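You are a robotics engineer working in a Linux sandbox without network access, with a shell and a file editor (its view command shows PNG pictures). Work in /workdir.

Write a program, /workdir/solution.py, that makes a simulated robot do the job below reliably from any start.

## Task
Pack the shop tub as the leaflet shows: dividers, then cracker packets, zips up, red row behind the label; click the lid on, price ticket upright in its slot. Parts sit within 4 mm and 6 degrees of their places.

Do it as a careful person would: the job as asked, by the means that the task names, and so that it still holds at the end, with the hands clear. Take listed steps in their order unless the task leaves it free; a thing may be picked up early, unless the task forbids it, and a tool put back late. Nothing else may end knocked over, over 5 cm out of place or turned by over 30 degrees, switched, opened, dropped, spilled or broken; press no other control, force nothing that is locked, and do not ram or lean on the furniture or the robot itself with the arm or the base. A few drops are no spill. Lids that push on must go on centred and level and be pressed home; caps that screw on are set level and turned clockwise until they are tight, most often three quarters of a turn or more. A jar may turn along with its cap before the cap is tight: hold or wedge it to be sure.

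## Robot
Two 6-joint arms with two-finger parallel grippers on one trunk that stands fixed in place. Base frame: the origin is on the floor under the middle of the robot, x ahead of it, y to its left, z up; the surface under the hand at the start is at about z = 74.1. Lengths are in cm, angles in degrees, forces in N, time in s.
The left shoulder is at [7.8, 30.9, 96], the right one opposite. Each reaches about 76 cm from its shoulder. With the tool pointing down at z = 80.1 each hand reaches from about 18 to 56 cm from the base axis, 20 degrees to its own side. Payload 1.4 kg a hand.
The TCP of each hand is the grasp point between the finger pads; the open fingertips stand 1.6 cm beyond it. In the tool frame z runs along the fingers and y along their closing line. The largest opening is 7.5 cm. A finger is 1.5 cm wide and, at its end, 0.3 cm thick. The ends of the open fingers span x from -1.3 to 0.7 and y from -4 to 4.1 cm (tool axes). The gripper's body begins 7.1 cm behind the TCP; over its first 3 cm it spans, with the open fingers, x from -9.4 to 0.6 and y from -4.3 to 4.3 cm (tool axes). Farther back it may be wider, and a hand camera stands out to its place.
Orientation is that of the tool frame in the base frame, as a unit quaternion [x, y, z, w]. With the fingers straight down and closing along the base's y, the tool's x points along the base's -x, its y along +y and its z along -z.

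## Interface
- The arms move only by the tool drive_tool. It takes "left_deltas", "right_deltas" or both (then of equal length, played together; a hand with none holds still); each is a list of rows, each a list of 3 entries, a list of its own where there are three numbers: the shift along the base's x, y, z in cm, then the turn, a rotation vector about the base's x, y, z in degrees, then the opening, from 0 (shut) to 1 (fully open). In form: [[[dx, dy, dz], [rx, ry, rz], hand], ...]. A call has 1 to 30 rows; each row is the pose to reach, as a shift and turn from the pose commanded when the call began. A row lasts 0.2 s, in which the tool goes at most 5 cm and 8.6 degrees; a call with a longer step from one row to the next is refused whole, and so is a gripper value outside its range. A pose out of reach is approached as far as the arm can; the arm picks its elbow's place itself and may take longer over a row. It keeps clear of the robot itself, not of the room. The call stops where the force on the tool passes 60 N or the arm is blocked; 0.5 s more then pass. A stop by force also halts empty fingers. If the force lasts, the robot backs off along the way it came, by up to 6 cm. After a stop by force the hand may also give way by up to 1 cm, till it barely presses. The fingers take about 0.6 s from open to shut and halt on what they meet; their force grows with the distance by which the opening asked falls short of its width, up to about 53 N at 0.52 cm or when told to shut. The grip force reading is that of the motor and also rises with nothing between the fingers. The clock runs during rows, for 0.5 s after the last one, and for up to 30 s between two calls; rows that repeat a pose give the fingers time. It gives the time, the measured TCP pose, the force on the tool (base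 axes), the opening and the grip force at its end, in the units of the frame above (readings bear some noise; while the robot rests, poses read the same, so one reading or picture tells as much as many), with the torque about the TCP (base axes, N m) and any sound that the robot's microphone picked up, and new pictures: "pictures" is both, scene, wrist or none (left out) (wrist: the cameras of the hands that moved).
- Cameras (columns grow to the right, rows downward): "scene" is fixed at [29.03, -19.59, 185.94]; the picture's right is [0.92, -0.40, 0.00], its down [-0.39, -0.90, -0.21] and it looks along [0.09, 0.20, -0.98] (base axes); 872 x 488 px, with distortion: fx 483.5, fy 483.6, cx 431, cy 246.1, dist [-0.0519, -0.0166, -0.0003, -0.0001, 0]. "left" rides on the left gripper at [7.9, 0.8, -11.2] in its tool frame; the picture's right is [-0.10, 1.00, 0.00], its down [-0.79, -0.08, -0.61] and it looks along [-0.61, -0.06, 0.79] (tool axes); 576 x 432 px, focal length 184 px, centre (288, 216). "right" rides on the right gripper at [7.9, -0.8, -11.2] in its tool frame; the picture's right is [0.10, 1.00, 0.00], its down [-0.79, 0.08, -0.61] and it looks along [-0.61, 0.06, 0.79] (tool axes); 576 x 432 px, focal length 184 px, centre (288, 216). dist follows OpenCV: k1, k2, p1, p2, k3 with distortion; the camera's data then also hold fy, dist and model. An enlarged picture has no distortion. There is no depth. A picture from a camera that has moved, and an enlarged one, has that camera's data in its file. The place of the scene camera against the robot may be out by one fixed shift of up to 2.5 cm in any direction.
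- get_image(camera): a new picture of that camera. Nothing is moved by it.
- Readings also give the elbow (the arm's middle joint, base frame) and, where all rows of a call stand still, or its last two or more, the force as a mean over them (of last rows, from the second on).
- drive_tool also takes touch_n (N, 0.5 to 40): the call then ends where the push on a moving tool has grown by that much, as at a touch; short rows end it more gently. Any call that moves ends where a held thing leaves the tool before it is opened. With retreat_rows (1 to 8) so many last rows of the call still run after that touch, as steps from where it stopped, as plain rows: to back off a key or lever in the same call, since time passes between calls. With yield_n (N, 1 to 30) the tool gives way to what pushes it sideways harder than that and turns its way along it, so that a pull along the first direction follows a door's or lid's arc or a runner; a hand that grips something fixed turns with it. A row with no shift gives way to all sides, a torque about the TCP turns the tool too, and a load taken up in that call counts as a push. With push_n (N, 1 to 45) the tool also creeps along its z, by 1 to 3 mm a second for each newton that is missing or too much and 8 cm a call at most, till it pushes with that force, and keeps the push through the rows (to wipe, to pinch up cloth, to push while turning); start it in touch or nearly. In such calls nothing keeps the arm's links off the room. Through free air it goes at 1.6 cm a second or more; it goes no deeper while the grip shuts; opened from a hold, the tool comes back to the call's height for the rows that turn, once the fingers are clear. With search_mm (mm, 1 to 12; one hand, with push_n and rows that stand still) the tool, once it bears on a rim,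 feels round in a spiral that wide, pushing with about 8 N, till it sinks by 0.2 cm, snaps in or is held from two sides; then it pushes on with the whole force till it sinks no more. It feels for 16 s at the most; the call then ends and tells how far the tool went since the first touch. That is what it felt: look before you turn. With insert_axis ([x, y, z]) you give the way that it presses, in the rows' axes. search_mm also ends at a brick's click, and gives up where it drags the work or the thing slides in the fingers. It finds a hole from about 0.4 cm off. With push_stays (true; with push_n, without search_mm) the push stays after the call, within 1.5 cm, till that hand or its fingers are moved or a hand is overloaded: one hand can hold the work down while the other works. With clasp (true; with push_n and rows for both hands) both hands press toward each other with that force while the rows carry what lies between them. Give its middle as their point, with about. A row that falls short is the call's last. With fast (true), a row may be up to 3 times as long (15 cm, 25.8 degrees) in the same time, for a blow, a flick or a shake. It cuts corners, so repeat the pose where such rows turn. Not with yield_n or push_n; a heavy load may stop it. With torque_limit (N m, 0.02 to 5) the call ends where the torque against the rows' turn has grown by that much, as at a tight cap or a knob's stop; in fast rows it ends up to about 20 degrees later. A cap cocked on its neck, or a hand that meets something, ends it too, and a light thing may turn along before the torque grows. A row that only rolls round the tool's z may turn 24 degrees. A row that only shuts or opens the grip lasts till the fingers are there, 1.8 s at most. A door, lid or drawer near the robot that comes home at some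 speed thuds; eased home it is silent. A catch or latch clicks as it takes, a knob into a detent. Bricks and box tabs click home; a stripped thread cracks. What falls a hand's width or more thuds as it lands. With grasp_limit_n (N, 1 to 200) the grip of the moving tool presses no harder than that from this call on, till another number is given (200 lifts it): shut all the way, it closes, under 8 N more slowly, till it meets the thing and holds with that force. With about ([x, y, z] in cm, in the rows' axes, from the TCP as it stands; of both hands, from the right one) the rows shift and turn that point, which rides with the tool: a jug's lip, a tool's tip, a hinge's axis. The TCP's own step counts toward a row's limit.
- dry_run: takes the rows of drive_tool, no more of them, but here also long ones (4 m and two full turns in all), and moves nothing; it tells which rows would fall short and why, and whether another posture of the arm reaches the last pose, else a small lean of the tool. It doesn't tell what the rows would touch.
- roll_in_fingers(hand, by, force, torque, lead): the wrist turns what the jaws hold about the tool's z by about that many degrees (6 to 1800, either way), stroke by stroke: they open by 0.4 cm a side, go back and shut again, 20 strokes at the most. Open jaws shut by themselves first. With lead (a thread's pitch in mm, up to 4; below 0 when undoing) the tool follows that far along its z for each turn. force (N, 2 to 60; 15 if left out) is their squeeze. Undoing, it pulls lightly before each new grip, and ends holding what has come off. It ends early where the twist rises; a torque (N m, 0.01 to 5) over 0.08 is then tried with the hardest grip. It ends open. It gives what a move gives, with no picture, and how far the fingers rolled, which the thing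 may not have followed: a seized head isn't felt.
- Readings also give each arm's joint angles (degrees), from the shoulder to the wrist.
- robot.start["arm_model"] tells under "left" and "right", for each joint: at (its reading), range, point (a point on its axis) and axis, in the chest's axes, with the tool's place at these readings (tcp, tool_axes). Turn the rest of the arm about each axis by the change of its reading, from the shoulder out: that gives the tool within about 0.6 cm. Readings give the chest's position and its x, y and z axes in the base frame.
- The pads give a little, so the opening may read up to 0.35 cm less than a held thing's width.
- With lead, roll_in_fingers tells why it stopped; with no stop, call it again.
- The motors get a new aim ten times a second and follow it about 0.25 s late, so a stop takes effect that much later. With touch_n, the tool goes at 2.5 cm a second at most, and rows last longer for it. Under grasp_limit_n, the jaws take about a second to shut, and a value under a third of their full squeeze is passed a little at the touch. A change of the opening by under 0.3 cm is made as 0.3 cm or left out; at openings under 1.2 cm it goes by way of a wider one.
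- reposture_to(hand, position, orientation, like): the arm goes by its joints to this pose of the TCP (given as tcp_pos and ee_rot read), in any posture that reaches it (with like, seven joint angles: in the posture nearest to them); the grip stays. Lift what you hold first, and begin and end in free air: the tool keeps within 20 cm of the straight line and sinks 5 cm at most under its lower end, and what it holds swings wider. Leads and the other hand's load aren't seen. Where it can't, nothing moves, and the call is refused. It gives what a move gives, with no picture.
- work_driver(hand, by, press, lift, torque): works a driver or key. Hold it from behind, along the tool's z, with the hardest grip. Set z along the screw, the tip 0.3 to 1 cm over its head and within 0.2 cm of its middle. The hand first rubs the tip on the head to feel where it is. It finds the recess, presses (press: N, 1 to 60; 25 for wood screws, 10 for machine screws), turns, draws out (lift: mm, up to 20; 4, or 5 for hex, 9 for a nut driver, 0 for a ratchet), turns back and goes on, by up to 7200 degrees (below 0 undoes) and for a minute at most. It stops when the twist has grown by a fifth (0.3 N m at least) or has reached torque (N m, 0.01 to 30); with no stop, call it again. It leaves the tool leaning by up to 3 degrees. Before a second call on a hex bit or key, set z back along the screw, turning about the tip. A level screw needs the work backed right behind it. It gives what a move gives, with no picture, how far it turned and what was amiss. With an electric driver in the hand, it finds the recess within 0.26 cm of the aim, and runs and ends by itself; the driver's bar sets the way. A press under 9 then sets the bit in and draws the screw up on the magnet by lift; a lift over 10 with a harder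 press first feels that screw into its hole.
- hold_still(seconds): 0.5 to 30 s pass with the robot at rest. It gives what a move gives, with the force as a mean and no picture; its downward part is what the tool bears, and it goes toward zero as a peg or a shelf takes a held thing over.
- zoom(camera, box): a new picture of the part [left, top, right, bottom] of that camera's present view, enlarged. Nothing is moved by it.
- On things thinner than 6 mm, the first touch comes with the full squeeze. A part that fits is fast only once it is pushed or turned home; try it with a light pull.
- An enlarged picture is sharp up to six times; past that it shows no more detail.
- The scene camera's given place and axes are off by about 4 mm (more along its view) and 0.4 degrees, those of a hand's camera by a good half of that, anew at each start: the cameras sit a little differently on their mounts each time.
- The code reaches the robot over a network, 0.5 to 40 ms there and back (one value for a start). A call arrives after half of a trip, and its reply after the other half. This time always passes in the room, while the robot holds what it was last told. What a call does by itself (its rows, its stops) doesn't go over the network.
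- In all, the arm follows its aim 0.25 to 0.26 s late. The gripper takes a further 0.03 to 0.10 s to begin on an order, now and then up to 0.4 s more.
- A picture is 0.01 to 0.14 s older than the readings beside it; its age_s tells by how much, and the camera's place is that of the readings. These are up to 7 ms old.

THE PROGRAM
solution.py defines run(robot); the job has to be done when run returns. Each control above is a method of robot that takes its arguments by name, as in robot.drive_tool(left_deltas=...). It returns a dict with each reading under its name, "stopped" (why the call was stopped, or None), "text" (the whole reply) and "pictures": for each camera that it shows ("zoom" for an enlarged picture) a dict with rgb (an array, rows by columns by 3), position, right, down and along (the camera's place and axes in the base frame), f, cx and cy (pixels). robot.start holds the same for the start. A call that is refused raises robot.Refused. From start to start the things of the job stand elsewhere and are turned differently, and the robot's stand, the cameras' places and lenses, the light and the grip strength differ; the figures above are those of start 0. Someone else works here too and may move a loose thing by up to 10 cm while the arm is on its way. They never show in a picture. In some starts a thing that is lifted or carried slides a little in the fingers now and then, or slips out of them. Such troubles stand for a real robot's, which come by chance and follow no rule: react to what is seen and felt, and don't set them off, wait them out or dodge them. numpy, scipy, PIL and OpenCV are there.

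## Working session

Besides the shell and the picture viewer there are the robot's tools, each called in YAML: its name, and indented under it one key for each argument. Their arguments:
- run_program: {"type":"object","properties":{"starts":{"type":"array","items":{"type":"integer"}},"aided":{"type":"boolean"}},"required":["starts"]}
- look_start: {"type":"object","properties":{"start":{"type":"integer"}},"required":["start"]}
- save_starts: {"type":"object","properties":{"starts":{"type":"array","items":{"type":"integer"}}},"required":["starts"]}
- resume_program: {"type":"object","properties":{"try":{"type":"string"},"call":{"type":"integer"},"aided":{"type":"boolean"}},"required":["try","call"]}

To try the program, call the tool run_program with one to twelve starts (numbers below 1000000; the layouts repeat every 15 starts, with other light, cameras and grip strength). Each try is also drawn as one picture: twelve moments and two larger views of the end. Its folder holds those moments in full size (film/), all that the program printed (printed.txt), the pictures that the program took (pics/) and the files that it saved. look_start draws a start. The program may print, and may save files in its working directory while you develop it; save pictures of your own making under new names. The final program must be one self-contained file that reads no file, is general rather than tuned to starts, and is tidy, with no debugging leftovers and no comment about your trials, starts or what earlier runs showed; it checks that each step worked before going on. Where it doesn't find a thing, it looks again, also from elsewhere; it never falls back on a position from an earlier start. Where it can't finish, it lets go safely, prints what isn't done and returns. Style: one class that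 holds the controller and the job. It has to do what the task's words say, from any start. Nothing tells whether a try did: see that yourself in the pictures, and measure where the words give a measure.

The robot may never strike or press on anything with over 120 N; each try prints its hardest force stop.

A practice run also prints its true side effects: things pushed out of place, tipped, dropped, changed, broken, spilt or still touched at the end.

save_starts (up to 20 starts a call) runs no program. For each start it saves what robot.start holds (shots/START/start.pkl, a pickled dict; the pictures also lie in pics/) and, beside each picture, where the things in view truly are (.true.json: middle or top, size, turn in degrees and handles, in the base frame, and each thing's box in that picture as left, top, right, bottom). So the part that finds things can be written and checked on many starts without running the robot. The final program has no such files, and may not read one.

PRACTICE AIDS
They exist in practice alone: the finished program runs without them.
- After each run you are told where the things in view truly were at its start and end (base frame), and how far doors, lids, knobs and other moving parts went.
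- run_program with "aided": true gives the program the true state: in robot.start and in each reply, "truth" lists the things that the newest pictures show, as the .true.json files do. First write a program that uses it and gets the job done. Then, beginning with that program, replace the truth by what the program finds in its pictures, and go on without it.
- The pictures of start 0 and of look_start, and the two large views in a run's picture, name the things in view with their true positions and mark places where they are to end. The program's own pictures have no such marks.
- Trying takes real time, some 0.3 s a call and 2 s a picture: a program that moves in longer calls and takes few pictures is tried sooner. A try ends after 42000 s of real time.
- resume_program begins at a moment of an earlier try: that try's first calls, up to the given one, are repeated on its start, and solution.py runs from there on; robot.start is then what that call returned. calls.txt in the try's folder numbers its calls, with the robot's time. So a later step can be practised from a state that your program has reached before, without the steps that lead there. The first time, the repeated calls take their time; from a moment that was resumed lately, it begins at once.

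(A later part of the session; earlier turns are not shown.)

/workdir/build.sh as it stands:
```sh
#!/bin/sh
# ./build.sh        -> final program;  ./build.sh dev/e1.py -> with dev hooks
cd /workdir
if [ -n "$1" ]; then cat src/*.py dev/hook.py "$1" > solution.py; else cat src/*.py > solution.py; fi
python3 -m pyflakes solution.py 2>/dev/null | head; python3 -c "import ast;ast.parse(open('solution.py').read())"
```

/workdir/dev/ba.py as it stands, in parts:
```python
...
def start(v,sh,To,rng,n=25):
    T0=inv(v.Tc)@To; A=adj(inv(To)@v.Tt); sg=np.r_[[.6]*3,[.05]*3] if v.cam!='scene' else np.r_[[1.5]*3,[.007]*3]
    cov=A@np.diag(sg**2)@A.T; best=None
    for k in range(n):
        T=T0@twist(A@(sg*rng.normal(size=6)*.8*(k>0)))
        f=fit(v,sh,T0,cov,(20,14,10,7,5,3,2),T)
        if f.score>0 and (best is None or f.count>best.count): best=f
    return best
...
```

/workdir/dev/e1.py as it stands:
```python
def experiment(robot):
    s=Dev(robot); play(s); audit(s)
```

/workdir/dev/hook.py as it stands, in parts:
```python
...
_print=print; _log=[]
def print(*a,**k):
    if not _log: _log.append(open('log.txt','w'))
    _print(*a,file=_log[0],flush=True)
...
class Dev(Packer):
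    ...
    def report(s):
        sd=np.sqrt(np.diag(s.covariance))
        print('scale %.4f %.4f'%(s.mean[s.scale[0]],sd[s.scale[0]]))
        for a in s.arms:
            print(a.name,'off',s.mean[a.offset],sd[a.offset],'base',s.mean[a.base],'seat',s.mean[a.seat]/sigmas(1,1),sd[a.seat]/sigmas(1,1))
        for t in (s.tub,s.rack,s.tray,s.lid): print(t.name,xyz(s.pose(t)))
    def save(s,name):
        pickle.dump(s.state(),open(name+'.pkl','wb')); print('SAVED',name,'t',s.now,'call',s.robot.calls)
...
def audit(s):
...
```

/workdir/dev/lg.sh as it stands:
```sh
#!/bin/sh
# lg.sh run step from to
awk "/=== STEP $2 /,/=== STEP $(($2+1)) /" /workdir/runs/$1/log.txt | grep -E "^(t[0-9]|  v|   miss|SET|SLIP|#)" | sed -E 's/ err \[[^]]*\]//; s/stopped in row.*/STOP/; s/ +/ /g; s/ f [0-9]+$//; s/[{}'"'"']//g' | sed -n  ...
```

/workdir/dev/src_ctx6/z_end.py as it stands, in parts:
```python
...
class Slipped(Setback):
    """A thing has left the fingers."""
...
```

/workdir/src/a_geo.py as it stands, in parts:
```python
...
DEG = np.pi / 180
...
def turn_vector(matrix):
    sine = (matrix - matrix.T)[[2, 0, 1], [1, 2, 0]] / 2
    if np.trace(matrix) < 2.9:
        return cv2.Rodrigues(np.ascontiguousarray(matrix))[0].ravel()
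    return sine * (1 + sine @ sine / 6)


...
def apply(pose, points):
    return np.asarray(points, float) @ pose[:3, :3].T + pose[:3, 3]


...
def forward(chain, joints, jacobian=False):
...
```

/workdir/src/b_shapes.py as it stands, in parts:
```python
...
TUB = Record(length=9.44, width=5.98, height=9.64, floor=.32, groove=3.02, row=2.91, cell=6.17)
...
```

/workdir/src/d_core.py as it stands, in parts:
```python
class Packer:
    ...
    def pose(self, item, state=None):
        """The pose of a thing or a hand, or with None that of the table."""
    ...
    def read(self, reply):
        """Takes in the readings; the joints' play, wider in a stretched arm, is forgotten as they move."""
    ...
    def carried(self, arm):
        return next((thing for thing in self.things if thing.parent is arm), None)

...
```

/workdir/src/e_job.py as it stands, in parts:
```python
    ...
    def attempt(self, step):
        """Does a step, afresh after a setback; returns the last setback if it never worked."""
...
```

```bash
cd /workdir; grep -E "audit .* packet|AUDIT" runs/051_start56/log.txt | awk '{print $2,$5,$6,$7,$8}' | tr -d '[]' | tr '\n' ';' | cut -c1-900; echo; sh dev/lg.sh 049_start56 13 | tail -n 14; sh dev/lg.sh 049_start56 14 | tail -n 14
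```

```text
red 0.03 0.12 0.06 yaw;red 0.19 0.02 0.06 yaw;red -0.03 0.12 0.06 yaw;orange -0.09 0.11 0.06 yaw;orange  0.04 -0.09 0.06;orange 0.08 0.11 0.06 yaw;green  0.02 -0.11 0.06;green -0.14 -0.11 0.06 yaw;green -0.01 0.1 0.06 yaw;white 0.04 0.19 0.06 yaw;white -0.09 -0.02 0.06 yaw;white -0.03 -0.02 0.06 yaw;pac12 t0; div3 0.14 y1;red 0.03 0.12 0.06 yaw;red 0.19 0.02 0.06 yaw;red -0.03 0.12 0.06 yaw;orange -0.09 0.11 0.06 yaw;orange  0.04 -0.09 0.06;orange 0.08 0.11 0.06 yaw;green  0.02 -0.11 0.06;green -0.14 -0.11 0.06 yaw;green -0.01 0.1 0.06 yaw;white 0.04 0.19 0.06 yaw;white -0.09 -0.02 0.06 yaw;white -0.03 -0.02 0.06 yaw;pac12 t0; div3 0.14 y1;red 0.13 0.12 0.06 yaw;red 0.2 0.02 0.06 yaw;red -0.03 0.12 0.06 yaw;orange 0.02 0.11 0.06 yaw;orange 0.04 0.01 0.06 yaw;orange 0.08 0.11 0.06 yaw;green  0.03 -0.01 0.06;green -0.04 -0.11 0.06 yaw;green -0.01 0.1 0.06 yaw;white 0.04 0.19 0.06 yaw;white

 v166 l track tub ok sc 0.94 n 173 sur 6.9 d [ 0.13 0.12 0. -0. 0. -0.18]
 v167 r track tub ok sc 0.99 n 119 sur 0.6 d [-0.02 -0.01 -0.04 -0. -0.01 0.03]
 miss [-0.1 0.07 -0.01 0.1 -0.19 -0.05] own [-0.09 -0.03 0.01 -0.24 -0.16 -0.01]
t554.6 r [39.03 -6.65 84.83] w 0.13 F [-0.1 -0.4 0.6] touch_n: 8 
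 v168 l track tub ok sc 0.88 n 162 sur 1.1 d [ 0.02 0.02 0. -0. 0. -0.02]
 v169 r track tub ok sc 0.99 n 96 sur 0.6 d [-0.04 -0.04 -0.05 -0.02 -0.02 0.06]
 miss [-0.03 -0.09 0.26 -0.04 -0.31 -0.05] own [-0.09 -0.03 0.01 -0.24 -0.16 -0.01]
t556.4 r [39.19 -6.82 83.86] w 0.13 F [ 1.3 -1. 5.8] touch_n: 8 
 miss [ 0.04 -0.03 0.05 -0.43 0.03 -0.3 ] own [-0.09 -0.03 0.01 -0.24 -0.16 -0.01]
t557.6 r [39.18 -6.88 83.64] w 1.04 F [-0.6 -0.3 0.2] 
t559.3 r [39.22 -6.69 91.51] w 1.04 F [-0.3 -0.1 0.3] 
 v170 l track tub ok sc 0.87 n 171 sur 0.3 d [-0. 0.01 0. -0. 0. 0. ]
 v171 r track tub ok sc 1.00 n 118 sur 0.3 d [-0.07 -0.05 0.02 -0.03 0.1 0.08]
 miss [0. 0. 0. 0. 0. 0.] own [0. 0. 0. 0. 0. 0.]
 v178 l track tub ok sc 0.88 n 160 sur 0.1 d [-0. 0. 0. -0. 0. 0.]
 v179 r track tub ok sc 0.99 n 132 sur 0.3 d [-0.03 -0.02 -0. -0.02 0.05 -0.03]
 miss [-0.1 0.13 0.05 0.19 0.16 0.2 ] own [-0.02 -0.01 -0.11 -0.08 -0.23 -0.04]
t583.1 r [39.03 -0.66 84.92] w 0.04 F [ 0.1 -0.8 0.4] touch_n: 8 
 v180 l track tub ok sc 0.87 n 153 sur 0.1 d [-0. 0. 0. -0. 0. 0.]
 v181 r track tub ok sc 0.99 n 120 sur 0.3 d [-0.02 0.06 0.01 0.06 0.09 -0.05]
 miss [ 0.15 -0.17 0.15 -0.55 -0.2 -0.18] own [-0.02 -0.01 -0.11 -0.08 -0.23 -0.04]
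t584.9 r [38.97 -0.48 84.02] w 0.04 F [-0.1 -1.4 5.9] touch_n: 8 
 miss [-0.09 -0.09 0.07 -0.11 0.08 -0.26] own [-0.02 -0.01 -0.11 -0.08 -0.23 -0.04]
t586.0 r [38.91 -0.5 83.84] w 1.04 F [-0.8 -1.2 0.8] 
t587.7 r [39.12 -0.28 91.52] w 1.04 F [ 0.1 0.4 -0.7] 
 v182 l track tub ok sc 0.88 n 171 sur 0.1 d [-0. 0. 0. -0. 0. -0.]
 v183 r track tub ok sc 1.00 n 139 sur 1.0 d [-0.15 -0.04 0.08 0.02 0.14 0.07]
 miss [0. 0. 0. 0. 0. 0.] own [0. 0. 0. 0. 0. 0.]
```

```bash
cd /workdir; grep -E "^SLIP|left the tool" runs/0{0,1,2,3,40,41,49}*/log.txt | cut -c1-150 | awk -F: '!a[$1]++'; for f in runs/041*; do echo $f $(grep -E "^SETBACK" $f/log.txt | head -1 | cut -c1-90) $(grep -c Slipped $f/log.txt); done
```

```text
runs/011_start0/log.txt:t236.9 r [ 48.52 -36.42  86.48] err [-0.06  0.06 -5.07  0.01  0.27  0.13] w 0.0 F [-1.1  0.4 -1.4]  stopped in row 3 (right ha
runs/029_start24/log.txt:SLIP at step 8 t 380.9 Slipped('a thing slipped out of the right hand')
runs/041_start22/log.txt:SLIP at step 2 t 135.7 [37.62  2.52 86.3  -5.6 ] h 12.7
runs/041_start23/log.txt:SLIP at step 7 t 328.2 [ 32.82  -7.44  84.47 -91.89] h 10.5
runs/041_start24/log.txt:SLIP at step 7 t 334.5 [ 45.09 -44.49  85.24 -65.4 ] h 11.6
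runs/041_start26/log.txt:SLIP at step 17 t 624.2 [  42.77  -32.36   79.31 -105.33] h 5.7
runs/041_start34/log.txt:SLIP at step 18 t 763.7 [43.25  0.52 86.51 72.44] h 12.4
runs/049_start60/log.txt:SLIP at step 20 lid t 823.7 [ 64.76  32.93  78.48 -66.28]
runs/041_start12 SETBACK step 9 OutOfReach('the tray is out of reach') 0
runs/041_start22 SETBACK step 2 Setback('the short divider was not found') 2
runs/041_start23 SETBACK step 7 Setback('the red packet could not be taken') 2
runs/041_start24 SETBACK step 7 Setback('the red packet could not be taken') 4
runs/041_start26 2
runs/041_start29 0
runs/041_start30 SETBACK step 18 Setback("a place is out of the right arm's reach") 0
runs/041_start31 SETBACK step 14 Setback('the green packet does not go into its place') 0
runs/041_start32 0
runs/041_start33 SETBACK step 20 OutOfReach('the lid is out of reach') 0
runs/041_start34 SETBACK step 18 Setback('the white packet could not be taken') 2
runs/041_start35 0grep: runs/00*/log.txt: No such file or directory
```

```bash
cd /workdir; cat > dev/drop.py <<'E'
class D3(Dev):
    when=None
    def drive(s,arm,path,grip=None,**o):
        if s.when is not None and s.carried(arm) is not None:
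            n,frac=s.when; s.when=(n-1,frac) if n else None
            if n==0:
                k=max(1,int(len(path)*frac)); path=list(path)+[path[-1]]*6
                if k>12: Dev.drive(s,arm,path[:k-8]); path=path[k-8:]; k=8
                rows=[]
                for i,j in enumerate(path[:k+3]):
                    p=forward(arm.chain,j)@arm.rest; rows.append([(p[:3,3]-arm.reading[:3,3]).tolist(),(turn_vector(p[:3,:3]@arm.reading[:3,:3].T)/DEG).tolist(),(.15+arm.width/7.5)*(i>=k)])
                arm.grip=rows[-1][2]; s.read(s.robot.drive_tool(**{arm.name+'_deltas':rows},pictures='none',fast=True))
                raise Slipped('x')
        return Dev.drive(s,arm,path,grip,**o)
    def truth(s,part):
        T=[t for c in ('scene','left','right') for t in s.robot.get_image(camera=c).get('truth') or [] if all(w in t['name'] for w in part.name.split())]
        k=1+s.mean[s.scale[0]]; tub=[t for t in s.robot.get_image(camera='scene').get('truth') or [] if t['name']=='shop tub']
        if not T or not tub: return
        mid=(apply(s.pose(part),part.hull.mean(1))-apply(s.pose(s.tub),(0,0,TUB.height/2)))*k+tub[0]['centre']
        t=min(T,key=lambda t:np.linalg.norm(mid-t['centre'])); print('# truth err',(mid-t['centre']).round(1),'yaw',t['yaw'],'tilt',t['tilt'],'' if np.linalg.norm(mid-t['centre'])<1.2 else sorted({(*t['centre'],t['yaw'],t['tilt']) for t in T}))
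    def hunt(s,part):
        try: Dev.hunt(s,part)
        finally: s.truth(part)
def drops(s,steps,first=0,last=99,rng=None):
    rng=rng or np.random.default_rng(int(np.asarray(s.robot.start['pictures']['scene']['rgb']).sum())); out=[]
    steps=[int(rng.choice(k)) for k in steps]
    for i,(name,step) in enumerate(s.steps()):
        if first<=i<=last:
            print('=== STEP',i,name); s.step=i; t=s.now
            if i in steps: s.when=w=(int(rng.choice([0,1,1,1,2])),round(rng.uniform(.1,1),2)); print('# drop',w)
            r=s.attempt(step); s.when=None
            if i in steps or r: out.append('%d:%.0fs%s'%(i,s.now-t,' FAIL' if r else ''))
            s.save(('fail%02d' if r else 's%02d')%i)
            if r and (i<7 or any(s.carried(a) for a in s.arms)): break
    s.report(); _print(*out); audit(s)
def say(*a):
    print(*a)
    if not a[0].startswith(('SLIP','SETB')): _print(*a)
E
cat dev/drop.py > dev/e2.py; cat >> dev/e2.py <<'E'
def experiment(robot):
    drops(D3(robot),[(7,8,9),(10,11,12),(13,14,15),(16,17,18),(20,),(21,)])
E
./build.sh dev/e2.py; df -h /workdir | tail -1; du -sh runs
```

```text
/dev/vda        252G   12G   70G  15% /
9.9G	runs
```

run_program:
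  starts: [55,57,65,66,67,68,71,75,76,77]
  aided: true

```text
start 55: the program ran to its end; ended at 1163 s after 573 calls; force stops 0; side effects: shop bag red is still touched; picture: runs/052_start55/film.png
truly, at the start (base frame, cm): shop tub middle [55.3, -2.6, 79.5], turned -88.0 degrees; red cracker packet middle [49.8, -26.5, 79.5], turned -92.0 degrees; red cracker packet middle [59.4, -20.2, 79.5], turned -92.0 degrees; red cracker packet middle [44.9, -33.0, 79.5], turned -92.0 degrees; orange cracker packet middle [45.4, -19.7, 79.5], turned -92.0 degrees; orange cracker packet middle [58.9, -33.5, 79.5], turned -92.0 degrees; orange cracker packet middle [54.5, -26.7, 79.5], turned -92.0 degrees; green cracker packet middle [54.7, -20.1, 79.5], turned -92.0 degrees; green cracker packet middle [45.2, -26.4, 79.5], turned -92.0 degrees; green cracker packet middle [54.3, -33.3, 79.5], turned -92.0 degrees; white cracker packet middle [59.2, -26.8, 79.5], turned -92.0 degrees; white cracker packet middle [50.1, -19.9, 79.5], turned -92.0 degrees; white cracker packet middle [49.6, -33.1, 79.5], turned -92.0 degrees; short divider middle [45.1, 32.4, 77.9], turned -76.0 degrees; short divider middle [47.5, 33.0, 77.9], turned -76.0 degrees; long divider middle [49.8, 33.5, 77.9], turned -76.0 degrees
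truly, at the end (base frame, cm): shop tub middle [41.5, -1.6, 79.5], turned -86.0 degrees; red cracker packet middle [43.1, -0.4, 91.7], turned 4.0 degrees; red cracker packet middle [59.4, -20.2, 79.5], turned -92.0 degrees; red cracker packet middle [37.7, -8.0, 79.3], turned -85.0 degrees; orange cracker packet middle [45.4, -19.7, 79.5], turned -92.0 degrees; orange cracker packet middle [58.9, -33.5, 79.5], turned -92.0 degrees; orange cracker packet middle [54.5, -26.7, 79.5], turned -92.0 degrees; green cracker packet middle [54.7, -20.1, 79.5], turned -92.0 degrees; green cracker packet middle [45.2, -26.4, 79.5], turned -92.0 degrees; green cracker packet middle [54.3, -33.3, 79.5], turned -92.0 degrees; white cracker packet middle [59.2, -26.8, 79.5], turned -92.0 degrees; white cracker packet middle [50.1, -19.9, 79.5], turned -92.0 degrees; white cracker packet middle [49.6, -33.1, 79.5], turned -92.0 degrees; short divider middle [41.7, -4.6, 77.8], turned 4.0 degrees; short divider middle [41.3, 1.3, 77.8], turned 4.0 degrees; long divider middle [44.3, -1.5, 77.8], turned -86.0 degrees
8:824s FAIL
AUDIT pac12 32.66 y6 t90; div3 0.14 y0 t2;
real 2605 s

start 57: the program ran to its end; ended at 962 s after 463 calls; force stops 0; side effects: shop bag red is still touched; picture: runs/052_start57/film.png
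truly, at the start (base frame, cm): shop tub middle [52.6, 11.1, 79.6], turned -80.0 degrees; red cracker packet middle [53.4, -13.5, 79.6], turned -93.0 degrees; red cracker packet middle [63.2, -7.2, 79.6], turned -93.0 degrees; red cracker packet middle [48.3, -20.1, 79.6], turned -93.0 degrees; orange cracker packet middle [48.9, -6.6, 79.6], turned -93.0 degrees; orange cracker packet middle [62.6, -20.7, 79.6], turned -93.0 degrees; orange cracker packet middle [58.1, -13.7, 79.6], turned -93.0 degrees; green cracker packet middle [58.4, -7.0, 79.6], turned -93.0 degrees; green cracker packet middle [48.6, -13.3, 79.6], turned -93.0 degrees; green cracker packet middle [57.8, -20.5, 79.6], turned -93.0 degrees; white cracker packet middle [62.9, -14.0, 79.6], turned -93.0 degrees; white cracker packet middle [53.7, -6.8, 79.6], turned -93.0 degrees; white cracker packet middle [53.1, -20.3, 79.6], turned -93.0 degrees; short divider middle [38.2, 49.0, 78.1], turned -87.0 degrees; short divider middle [40.7, 49.1, 78.1], turned -87.0 degrees; long divider middle [43.1, 49.2, 78.1], turned -87.0 degrees
truly, at the end (base frame, cm): shop tub middle [36.5, -1.1, 79.6], turned -90.0 degrees; red cracker packet middle [53.0, -9.3, 92.5], turned -71.0 degrees; red cracker packet middle [63.2, -7.2, 79.6], turned -93.0 degrees; red cracker packet middle [32.2, -7.0, 79.4], turned -90.0 degrees; orange cracker packet middle [48.5, -6.5, 79.6], turned -93.0 degrees; orange cracker packet middle [62.6, -20.7, 79.6], turned -93.0 degrees; orange cracker packet middle [58.1, -13.7, 79.6], turned -93.0 degrees; green cracker packet middle [58.4, -7.0, 79.6], turned -93.0 degrees; green cracker packet middle [48.7, -13.4, 79.6], turned -93.0 degrees; green cracker packet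 middle [57.8, -20.5, 79.6], turned -93.0 degrees; white cracker packet middle [62.9, -14.0, 79.6], turned -93.0 degrees; white cracker packet middle [54.1, -6.6, 79.6], turned -93.0 degrees; white cracker packet middle [53.1, -20.3, 79.6], turned -93.0 degrees; short divider middle [36.5, -4.1, 77.9], turned 179.0 degrees; short divider middle [36.6, 1.9, 77.9], turned 180.0 degrees; long divider middle [39.4, -1.1, 77.9], turned 90.0 degrees
8:632s FAIL
AUDIT pac12 31.56 y19 t50; div3 0.16 y1 t0;
real 2175 s

start 65: the program ran to its end; ended at 5962 s after 2851 calls; force stops 0; side effects: shop bag red broken; shop bag green broken; picture: runs/052_start65/film.png
truly, at the start (base frame, cm): shop tub middle [56.7, -12.3, 79.4], turned -128.0 degrees; red cracker packet middle [40.5, -39.0, 79.4], turned -72.0 degrees; red cracker packet middle [47.8, -29.2, 79.4], turned -72.0 degrees; red cracker packet middle [37.9, -47.2, 79.4], turned -72.0 degrees; orange cracker packet middle [33.6, -33.8, 79.4], turned -72.0 degrees; orange cracker packet middle [52.2, -42.7, 79.4], turned -72.0 degrees; orange cracker packet middle [45.3, -37.5, 79.4], turned -72.0 degrees; green cracker packet middle [43.1, -30.7, 79.4], turned -72.0 degrees; green cracker packet middle [35.8, -40.5, 79.4], turned -72.0 degrees; green cracker packet middle [47.4, -44.2, 79.4], turned -72.0 degrees; white cracker packet middle [50.0, -35.9, 79.4], turned -72.0 degrees; white cracker packet middle [38.4, -32.2, 79.4], turned -72.0 degrees; white cracker packet middle [42.7, -45.7, 79.4], turned -72.0 degrees; short divider middle [46.0, 25.1, 77.7], turned -128.0 degrees; short divider middle [48.1, 23.5, 77.7], turned -128.0 degrees; long divider middle [50.1, 21.9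, 77.7], turned -128.0 degrees
truly, at the end (base frame, cm): shop tub middle [37.7, -0.3, 79.4], turned -89.0 degrees; red cracker packet middle [33.1, -0.4, 79.2], turned 90.0 degrees; red cracker packet middle [48.2, -19.8, 75.4], turned -85.0 degrees; red cracker packet middle [33.2, -6.7, 79.2], turned 91.0 degrees; orange cracker packet middle [36.2, -6.6, 79.2], turned -89.0 degrees; orange cracker packet middle [36.2, 5.9, 79.2], turned 91.0 degrees; green cracker packet middle [39.3, -6.6, 79.2], turned 91.0 degrees; green cracker packet middle [39.1, 6.1, 79.2], turned 91.0 degrees; white cracker packet middle [42.1, 6.0, 79.2], turned 90.0 degrees; white cracker packet middle [42.3, -6.5, 79.2], turned 91.0 degrees; short divider middle [37.8, -3.4, 77.5], turned -179.0 degrees; short divider middle [37.7, 2.9, 77.5], turned -179.0 degrees; long divider middle [40.7, -0.2, 77.5], turned 91.0 degrees; long divider middle [37.7, -0.3, 77.5], turned 91.0 degrees; long divider middle [34.8, -0.3, 77.5], turned -89.0 degrees; price ticket middle [37.7, -0.4, 88.5], turned 91.0 degrees
7:179s 9:2665s FAIL 11:367s 14:308s 16:167s 20:579s 21:991s FAIL
AUDIT pac9 19.51 y4 t90; div5 0.11 y0 t0; tic1 0.38 y0 t12; lid1 0.26 y0 t0;
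real 8617 s

start 66: the program ran to its end; ended at 3111 s after 1589 calls; force stops 0; side effects: none; picture: runs/052_start66/film.png
truly, at the start (base frame, cm): shop tub middle [58.0, -6.0, 79.6], turned -117.0 degrees; red cracker packet middle [50.3, -31.1, 79.6], turned -129.0 degrees; red cracker packet middle [62.1, -31.9, 79.6], turned -129.0 degrees; red cracker packet middle [42.2, -33.4, 79.6], turned -129.0 degrees; orange cracker packet middle [50.9, -22.7, 79.6], turned -129.0 degrees; orange cracker packet middle [53.4, -42.5, 79.6], turned -129.0 degrees; orange cracker packet middle [54.0, -34.2, 79.6], turned -129.0 degrees; green cracker packet middle [58.4, -28.9, 79.6], turned -129.0 degrees; green cracker packet middle [46.5, -28.1, 79.6], turned -129.0 degrees; green cracker packet middle [49.7, -39.5, 79.6], turned -129.0 degrees; white cracker packet middle [57.8, -37.2, 79.6], turned -129.0 degrees; white cracker packet middle [54.6, -25.8, 79.6], turned -129.0 degrees; white cracker packet middle [45.9, -36.4, 79.6], turned -129.0 degrees; short divider middle [48.2, 20.0, 78.0], turned -78.0 degrees; short divider middle [50.7, 20.5, 78.0], turned -78.0 degrees; long divider middle [53.1, 21.0, 78.0], turned -78.0 degrees
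truly, at the end (base frame, cm): shop tub middle [37.3, -1.7, 79.6], turned -91.0 degrees; red cracker packet middle [33.0, -1.7, 79.4], turned -90.0 degrees; red cracker packet middle [32.9, 4.6, 79.4], turned -91.0 degrees; red cracker packet middle [32.8, -7.9, 79.4], turned -91.0 degrees; orange cracker packet middle [35.8, -7.9, 79.4], turned -91.0 degrees; orange cracker packet middle [35.9, 4.4, 79.4], turned -91.0 degrees; green cracker packet middle [38.8, -7.9, 79.4], turned -91.0 degrees; green cracker packet middle [38.9, 4.6, 79.4], turned 89.0 degrees; white cracker packet middle [41.7, 4.4, 79.4], turned -91.0 degrees; white cracker packet middle [41.7, -7.9, 79.4], turned -90.0 degrees; short divider middle [37.3, -4.8, 77.8], turned -1.0 degrees; short divider middle [37.4, 1.4, 77.8], turned -1.0 degrees; long divider middle [40.3, -1.7, 77.8], turned -91.0 degrees; long divider middle [37.3, -1.7, 77.8], turned -91.0 degrees; long divider middle [34.5, -1.6, 77.8], turned -91.0 degrees; price ticket middle [40.2, 3.5, 84.8], turned -71.0 degrees
8:177s 10:166s 15:197s 16:177s 20:348s 21:1453s FAIL
AUDIT pac9 0.18 y1 t0; div5 0.13 y0 t0; tic1 6.78 y20 t90; lid1 0.18 y0 t0;
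real 5501 s

start 67: the program ran to its end; ended at 2072 s after 881 calls; force stops 0; side effects: none; picture: runs/052_start67/film.png
truly, at the start (base frame, cm): shop tub middle [51.4, 5.0, 78.2], turned -84.0 degrees; red cracker packet middle [43.1, -22.9, 78.2], turned -105.0 degrees; red cracker packet middle [54.0, -18.8, 78.2], turned -105.0 degrees; red cracker packet middle [36.8, -28.1, 78.2], turned -105.0 degrees; orange cracker packet middle [40.3, -15.1, 78.2], turned -105.0 degrees; orange cracker packet middle [50.6, -31.8, 78.2], turned -105.0 degrees; orange cracker packet middle [47.7, -24.1, 78.2], turned -105.0 degrees; green cracker packet middle [49.5, -17.6, 78.2], turned -105.0 degrees; green cracker packet middle [38.6, -21.6, 78.2], turned -105.0 degrees; green cracker packet middle [46.0, -30.6, 78.2], turned -105.0 degrees; white cracker packet middle [52.3, -25.3, 78.2], turned -105.0 degrees; white cracker packet middle [44.9, -16.4, 78.2], turned -105.0 degrees; white cracker packet middle [41.4, -29.4, 78.2], turned -105.0 degrees; short divider middle [40.0, 38.5, 76.7], turned -85.0 degrees; short divider middle [42.5, 38.7, 76.7], turned -85.0 degrees; long divider middle [44.9, 39.0, 76.7], turned -85.0 degrees
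truly, at the end (base frame, cm): shop tub middle [35.7, 0.6, 78.2], turned -89.0 degrees; red cracker packet middle [43.1, -22.9, 78.2], turned -105.0 degrees; red cracker packet middle [54.0, -18.8, 78.2], turned -105.0 degrees; red cracker packet middle [36.8, -28.1, 78.2], turned -105.0 degrees; orange cracker packet middle [40.3, -15.1, 78.2], turned -105.0 degrees; orange cracker packet middle [50.6, -31.8, 78.2], turned -105.0 degrees; orange cracker packet middle [47.7, -24.1, 78.2], turned -105.0 degrees; green cracker packet middle [49.5, -17.6, 78.2], turned -105.0 degrees; green cracker packet middle [38.6, -21.6, 78.2], turned -105.0 degrees; green cracker packet middle [46.0, -30.6, 78.2], turned -105.0 degrees; white cracker packet middle [52.3, -25.3, 78.2], turned -105.0 degrees; white cracker packet middle [44.9, -16.4, 78.2], turned -105.0 degrees; white cracker packet middle [41.4, -29.4, 78.2], turned -105.0 degrees; short divider middle [35.7, -2.4, 76.5], turned 1.0 degrees; short divider middle [35.7, 3.6, 76.5], turned 1.0 degrees; long divider middle [42.6, 9.2, 75.9], turned -88.0 degrees
4:1857s FAIL
AUDIT pac12 31.54 y16 t0; div3 9.66 y1 t25;
real 4386 s

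start 68: the program ran to its end; ended at 8203 s after 3866 calls; force stops 0; side effects: shop bag red broken; picture: runs/052_start68/film.png
truly, at the start (base frame, cm): shop tub middle [53.6, -8.3, 78.6], turned -115.0 degrees; red cracker packet middle [47.3, -33.0, 78.6], turned -92.0 degrees; red cracker packet middle [57.4, -26.5, 78.6], turned -92.0 degrees; red cracker packet middle [42.2, -39.7, 78.6], turned -92.0 degrees; orange cracker packet middle [42.8, -25.9, 78.6], turned -92.0 degrees; orange cracker packet middle [56.8, -40.3, 78.6], turned -92.0 degrees; orange cracker packet middle [52.2, -33.2, 78.6], turned -92.0 degrees; green cracker packet middle [52.5, -26.3, 78.6], turned -92.0 degrees; green cracker packet middle [42.5, -32.8, 78.6], turned -92.0 degrees; green cracker packet middle [51.9, -40.1, 78.6], turned -92.0 degrees; white cracker packet middle [57.1, -33.4, 78.6], turned -92.0 degrees; white cracker packet middle [47.6, -26.1, 78.6], turned -92.0 degrees; white cracker packet middle [47.0, -39.9, 78.6], turned -92.0 degrees; short divider middle [55.2, 31.1, 77.0], turned -123.0 degrees; short divider middle [57.3, 29.7, 77.0], turned -123.0 degrees; long divider middle [59.4, 28.3, 77.0], turned -123.0 degrees
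truly, at the end (base frame, cm): shop tub middle [37.4, -1.2, 78.6], turned -90.0 degrees; red cracker packet middle [32.9, -1.2, 78.4], turned -89.0 degrees; red cracker packet middle [57.9, -11.9, 74.7], turned -74.0 degrees; red cracker packet middle [32.9, -7.3, 78.4], turned -93.0 degrees; orange cracker packet middle [36.0, -7.4, 78.4], turned 91.0 degrees; orange cracker packet middle [35.9, 5.0, 78.4], turned 91.0 degrees; green cracker packet middle [52.0, -27.0, 78.6], turned -93.0 degrees; green cracker packet middle [38.9, -7.3, 78.4], turned -90.0 degrees; green cracker packet middle [38.8, 5.0, 78.4], turned 91.0 degrees; white cracker packet middle [41.9, 5.0, 78.4], turned 91.0 degrees; white cracker packet middle [41.9, -7.6, 78.4], turned -89.0 degrees; short divider middle [37.3, -4.3, 76.8], turned -180.0 degrees; short divider middle [37.4, 1.9, 76.8], turned -180.0 degrees; long divider middle [40.3, -1.2, 76.8], turned 89.0 degrees; long divider middle [37.4, -1.2, 76.8], turned 89.0 degrees; long divider middle [34.4, -1.2, 76.8], turned 88.0 degrees
9:3242s FAIL 10:182s 14:2411s FAIL 15:197s 16:162s 20:498s 21:901s FAIL
AUDIT pac10 25.23 y16 t90; div5 0.13 y2 t0; tic1 0.49 y1 t13; lid1 0.16 y0 t0;
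real 10784 s

start 71: the program ran to its end; ended at 2670 s after 1313 calls; force stops 0; side effects: none; picture: runs/052_start71/film.png
truly, at the start (base frame, cm): shop tub middle [54.2, 1.6, 77.8], turned -74.0 degrees; red cracker packet middle [50.9, -23.7, 77.8], turned -105.0 degrees; red cracker packet middle [61.6, -19.6, 77.8], turned -105.0 degrees; red cracker packet middle [44.8, -28.9, 77.8], turned -105.0 degrees; orange cracker packet middle [48.1, -16.1, 77.8], turned -105.0 degrees; orange cracker packet middle [58.3, -32.4, 77.8], turned -105.0 degrees; orange cracker packet middle [55.4, -24.9, 77.8], turned -105.0 degrees; green cracker packet middle [57.1, -18.5, 77.8], turned -105.0 degrees; green cracker packet middle [46.4, -22.5, 77.8], turned -105.0 degrees; green cracker packet middle [53.8, -31.3, 77.8], turned -105.0 degrees; white cracker packet middle [60.0, -26.0, 77.8], turned -105.0 degrees; white cracker packet middle [52.6, -17.3, 77.8], turned -105.0 degrees; white cracker packet middle [49.3, -30.1, 77.8], turned -105.0 degrees; short divider middle [36.8, 26.3, 76.3], turned -71.0 degrees; short divider middle [39.1, 27.0, 76.3], turned -71.0 degrees; long divider middle [41.4, 27.8, 76.3], turned -71.0 degrees
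truly, at the end (base frame, cm): shop tub middle [37.6, -0.7, 77.8], turned -89.0 degrees; red cracker packet middle [33.5, -0.9, 77.6], turned -89.0 degrees; red cracker packet middle [33.3, 5.2, 77.6], turned -89.0 degrees; red cracker packet middle [33.6, -6.8, 77.6], turned -89.0 degrees; orange cracker packet middle [36.4, -6.5, 77.6], turned -89.0 degrees; orange cracker packet middle [36.0, 5.3, 77.6], turned -89.0 degrees; green cracker packet middle [39.1, -6.5, 77.6], turned -89.0 degrees; green cracker packet middle [38.8, 5.4, 77.6], turned -89.0 degrees; white cracker packet middle [41.8, 5.3, 77.6], turned -89.0 degrees; white cracker packet middle [42.0, -6.6, 77.6], turned -89.0 degrees; short divider middle [37.7, -3.6, 76.1], turned 1.0 degrees; short divider middle [37.6, 2.3, 76.1], turned 2.0 degrees; long divider middle [40.5, -0.6, 76.1], turned -89.0 degrees; long divider middle [37.7, -0.6, 76.1], turned -89.0 degrees; long divider middle [34.8, -0.7, 76.1], turned -89.0 degrees; price ticket middle [41.4, 3.1, 82.8], turned -86.0 degrees
7:178s 10:101s 13:167s 16:109s 20:196s 21:1295s FAIL
AUDIT pac9 0.23 y0 t0; div5 0.17 y1 t0; tic1 6.45 y3 t90; lid1 0.19 y0 t0;
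real 5135 s

start 75: the program ran to its end; ended at 5571 s after 2460 calls; force stops 0; side effects: shop bag orange broken; picture: runs/052_start75/film.png
truly, at the start (base frame, cm): shop tub middle [52.2, 3.5, 78.8], turned -78.0 degrees; red cracker packet middle [49.8, -26.6, 78.8], turned -62.0 degrees; red cracker packet middle [55.0, -16.4, 78.8], turned -62.0 degrees; red cracker packet middle [48.8, -34.6, 78.8], turned -62.0 degrees; orange cracker packet middle [42.7, -22.9, 78.8], turned -62.0 degrees; orange cracker packet middle [61.1, -28.1, 78.8], turned -62.0 degrees; orange cracker packet middle [53.9, -24.4, 78.8], turned -62.0 degrees; green cracker packet middle [50.9, -18.6, 78.8], turned -62.0 degrees; green cracker packet middle [45.7, -28.7, 78.8], turned -62.0 degrees; green cracker packet middle [57.0, -30.3, 78.8], turned -62.0 degrees; white cracker packet middle [58.0, -22.3, 78.8], turned -62.0 degrees; white cracker packet middle [46.8, -20.8, 78.8], turned -62.0 degrees; white cracker packet middle [52.9, -32.4, 78.8], turned -62.0 degrees; short divider middle [42.7, 33.9, 77.2], turned -127.0 degrees; short divider middle [44.6, 32.5, 77.2], turned -127.0 degrees; long divider middle [46.5, 31.0, 77.2], turned -127.0 degrees
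truly, at the end (base frame, cm): shop tub middle [38.9, -0.7, 78.8], turned -89.0 degrees; red cracker packet middle [34.7, -0.9, 78.6], turned -88.0 degrees; red cracker packet middle [34.7, 5.1, 78.6], turned -90.0 degrees; red cracker packet middle [34.8, -6.7, 78.6], turned 91.0 degrees; orange cracker packet middle [37.4, -6.5, 78.6], turned -89.0 degrees; orange cracker packet middle [68.3, -15.1, 75.1], turned -67.0 degrees; green cracker packet middle [40.4, -6.8, 78.6], turned 92.0 degrees; green cracker packet middle [40.0, 4.9, 78.6], turned 91.0 degrees; white cracker packet middle [43.1, 5.2, 78.6], turned 90.0 degrees; white cracker packet middle [43.2, -6.5, 78.6], turned -89.0 degrees; short divider middle [38.9, -3.7, 77.0], turned -179.0 degrees; short divider middle [38.9, 2.2, 77.0], turned -179.0 degrees; long divider middle [41.7, -0.7, 77.0], turned 91.0 degrees; long divider middle [38.9, -0.7, 77.0], turned 91.0 degrees; long divider middle [36.1, -0.8, 77.0], turned 90.0 degrees; price ticket middle [41.5, 33.1, 76.8], turned -127.0 degrees
9:165s 12:2642s FAIL 15:593s 16:225s 20:174s 21:985s FAIL
AUDIT pac9 33.29 y22 t90; div5 0.11 y1 t1; tic1 36.78 y38 t26;
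real 8324 s

start 76: the program ran to its end; ended at 2500 s after 1204 calls; force stops 0; side effects: shop bag green broken; shop bag white is still touched; picture: runs/052_start76/film.png
truly, at the start (base frame, cm): shop tub middle [57.2, 0.9, 78.8], turned -120.0 degrees; red cracker packet middle [51.0, -24.9, 78.8], turned -131.0 degrees; red cracker packet middle [62.4, -26.0, 78.8], turned -131.0 degrees; red cracker packet middle [43.1, -26.9, 78.8], turned -131.0 degrees; orange cracker packet middle [51.8, -16.9, 78.8], turned -131.0 degrees; orange cracker packet middle [53.7, -36.1, 78.8], turned -131.0 degrees; orange cracker packet middle [54.5, -28.0, 78.8], turned -131.0 degrees; green cracker packet middle [58.8, -23.0, 78.8], turned -131.0 degrees; green cracker packet middle [47.4, -21.9, 78.8], turned -131.0 degrees; green cracker packet middle [50.2, -33.0, 78.8], turned -131.0 degrees; white cracker packet middle [58.1, -31.0, 78.8], turned -131.0 degrees; white cracker packet middle [55.3, -19.9, 78.8], turned -131.0 degrees; white cracker packet middle [46.7, -30.0, 78.8], turned -131.0 degrees; short divider middle [49.9, 27.1, 77.3], turned -83.0 degrees; short divider middle [52.3, 27.4, 77.3], turned -83.0 degrees; long divider middle [54.7, 27.6, 77.3], turned -83.0 degrees
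truly, at the end (base frame, cm): shop tub middle [37.3, 20.2, 78.8], turned -75.0 degrees; red cracker packet middle [33.3, 19.0, 78.6], turned -75.0 degrees; red cracker packet middle [31.8, 24.6, 78.6], turned -75.0 degrees; red cracker packet middle [34.8, 13.3, 78.6], turned -75.0 degrees; orange cracker packet middle [37.5, 14.0, 78.6], turned -75.0 degrees; orange cracker packet middle [34.6, 25.5, 78.6], turned -75.0 degrees; orange cracker packet middle [35.9, 19.7, 78.6], turned -75.0 degrees; green cracker packet middle [38.7, 20.4, 78.6], turned -75.0 degrees; green cracker packet middle [40.3, 14.7, 78.6], turned -75.0 degrees; green cracker packet middle [50.1, 0.5, 75.1], turned -178.0 degrees; white cracker packet middle [58.1, -31.0, 78.8], turned -131.0 degrees; white cracker packet middle [31.4, -23.2, 100.6], turned -145.0 degrees; white cracker packet middle [46.7, -30.0, 78.8], turned -131.0 degrees; short divider middle [38.1, 17.3, 77.1], turned 15.0 degrees; short divider middle [36.6, 23.1, 77.1], turned 15.0 degrees; long divider middle [40.1, 20.8, 77.1], turned -76.0 degrees
7:106s 10:168s 15:1619s FAIL 16:106s FAIL
AUDIT pac12 50.61 y34 t90; div3 0.18 y1 t0;
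real 4723 s

start 77: the program ran to its end; ended at 1740 s after 869 calls; force stops 0; side effects: shop bag white is still touched; picture: runs/052_start77/film.png
truly, at the start (base frame, cm): shop tub middle [53.9, -7.1, 79.5], turned -110.0 degrees; red cracker packet middle [47.9, -34.3, 79.5], turned -65.0 degrees; red cracker packet middle [53.6, -24.0, 79.5], turned -65.0 degrees; red cracker packet middle [46.5, -42.4, 79.5], turned -65.0 degrees; orange cracker packet middle [40.7, -30.2, 79.5], turned -65.0 degrees; orange cracker packet middle [59.4, -36.3, 79.5], turned -65.0 degrees; orange cracker packet middle [52.2, -32.2, 79.5], turned -65.0 degrees; green cracker packet middle [49.3, -26.1, 79.5], turned -65.0 degrees; green cracker packet middle [43.6, -36.3, 79.5], turned -65.0 degrees; green cracker packet middle [55.1, -38.3, 79.5], turned -65.0 degrees; white cracker packet middle [56.5, -30.2, 79.5], turned -65.0 degrees; white cracker packet middle [45.0, -28.1, 79.5], turned -65.0 degrees; white cracker packet middle [50.8, -40.4, 79.5], turned -65.0 degrees; short divider middle [48.8, 22.9, 78.0], turned -97.0 degrees; short divider middle [51.2, 22.6, 78.0], turned -97.0 degrees; long divider middle [53.7, 22.3, 78.0], turned -97.0 degrees
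truly, at the end (base frame, cm): shop tub middle [37.8, -1.6, 79.5], turned -91.0 degrees; red cracker packet middle [33.6, -1.7, 79.4], turned 90.0 degrees; red cracker packet middle [33.5, 4.7, 79.4], turned 89.0 degrees; red cracker packet middle [33.4, -7.6, 79.4], turned 90.0 degrees; orange cracker packet middle [36.1, -7.7, 79.4], turned 89.0 degrees; orange cracker packet middle [36.5, 4.6, 79.4], turned 89.0 degrees; orange cracker packet middle [36.1, -1.5, 79.4], turned 90.0 degrees; green cracker packet middle [39.3, -1.7, 79.4], turned -91.0 degrees; green cracker packet middle [39.0, -8.0, 79.4], turned -91.0 degrees; green cracker packet middle [39.3, 4.4, 79.4], turned 89.0 degrees; white cracker packet middle [56.5, -30.2, 79.5], turned -65.0 degrees; white cracker packet middle [46.3, -29.1, 89.9], turned -155.0 degrees; white cracker packet middle [50.8, -40.4, 79.5], turned -65.0 degrees; short divider middle [37.8, -4.7, 77.8], turned -1.0 degrees; short divider middle [37.9, 1.4, 77.8], turned -1.0 degrees; long divider middle [40.7, -1.7, 77.8], turned -91.0 degrees
9:197s 11:248s 13:234s 16:482s FAIL
AUDIT pac12 34.21 y26 t90; div3 0.18 y0 t0;
real 3594 s
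```

```bash
cd /workdir && wc -l src/*.py dev/*.py && cat build.sh && ls runs | tail -30
```

```text
   135 src/a_geo.py
   166 src/b_shapes.py
   283 src/c_vision.py
   436 src/d_core.py
   773 src/e_job.py
    16 src/z_end.py
    10 dev/aud.py
    12 dev/aud2.py
    33 dev/ba.py
    32 dev/ba2.py
    38 dev/drop.py
     2 dev/e0.py
     2 dev/e1.py
    40 dev/e2.py
     6 dev/e3.py
     5 dev/ed.py
   161 dev/hook.py
    30 dev/lay.py
    87 dev/lib0.py
    22 dev/meas.py
    20 dev/off.py
    10 dev/pat.py
    15 dev/pkdata.py
    14 dev/pkeval.py
    44 dev/pkfit.py
    15 dev/pkviews.py
    31 dev/reach.py
    20 dev/sheet.py
    10 dev/stats.py
    15 dev/t.py
    10 dev/t1.py
    12 dev/t2.py
    21 dev/t3.py
     5 dev/t4.py
    25 dev/t_hunt.py
    14 dev/t_links.py
    29 dev/t_post.py
     9 dev/t_show.py
    14 dev/tile.py
    27 dev/tinteval.py
   149 dev/vis0.py
    11 dev/zoomfit.py
  2809 total
#!/bin/sh
# ./build.sh        -> final program;  ./build.sh dev/e1.py -> with dev hooks
cd /workdir
if [ -n "$1" ]; then cat src/*.py dev/hook.py "$1" > solution.py; else cat src/*.py > solution.py; fi
python3 -m pyflakes solution.py 2>/dev/null | head; python3 -c "import ast;ast.parse(open('solution.py').read())"
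043_start22
044_start32
045_start32
046_start30
047_start32
048_start32
049_start53
049_start54
049_start55
049_start56
049_start57
049_start58
049_start59
049_start60
049_start61
049_start62
049_start63
049_start64
050_start60
051_start56
052_start55
052_start57
052_start65
052_start66
052_start67
052_start68
052_start71
052_start75
052_start76
052_start77
```

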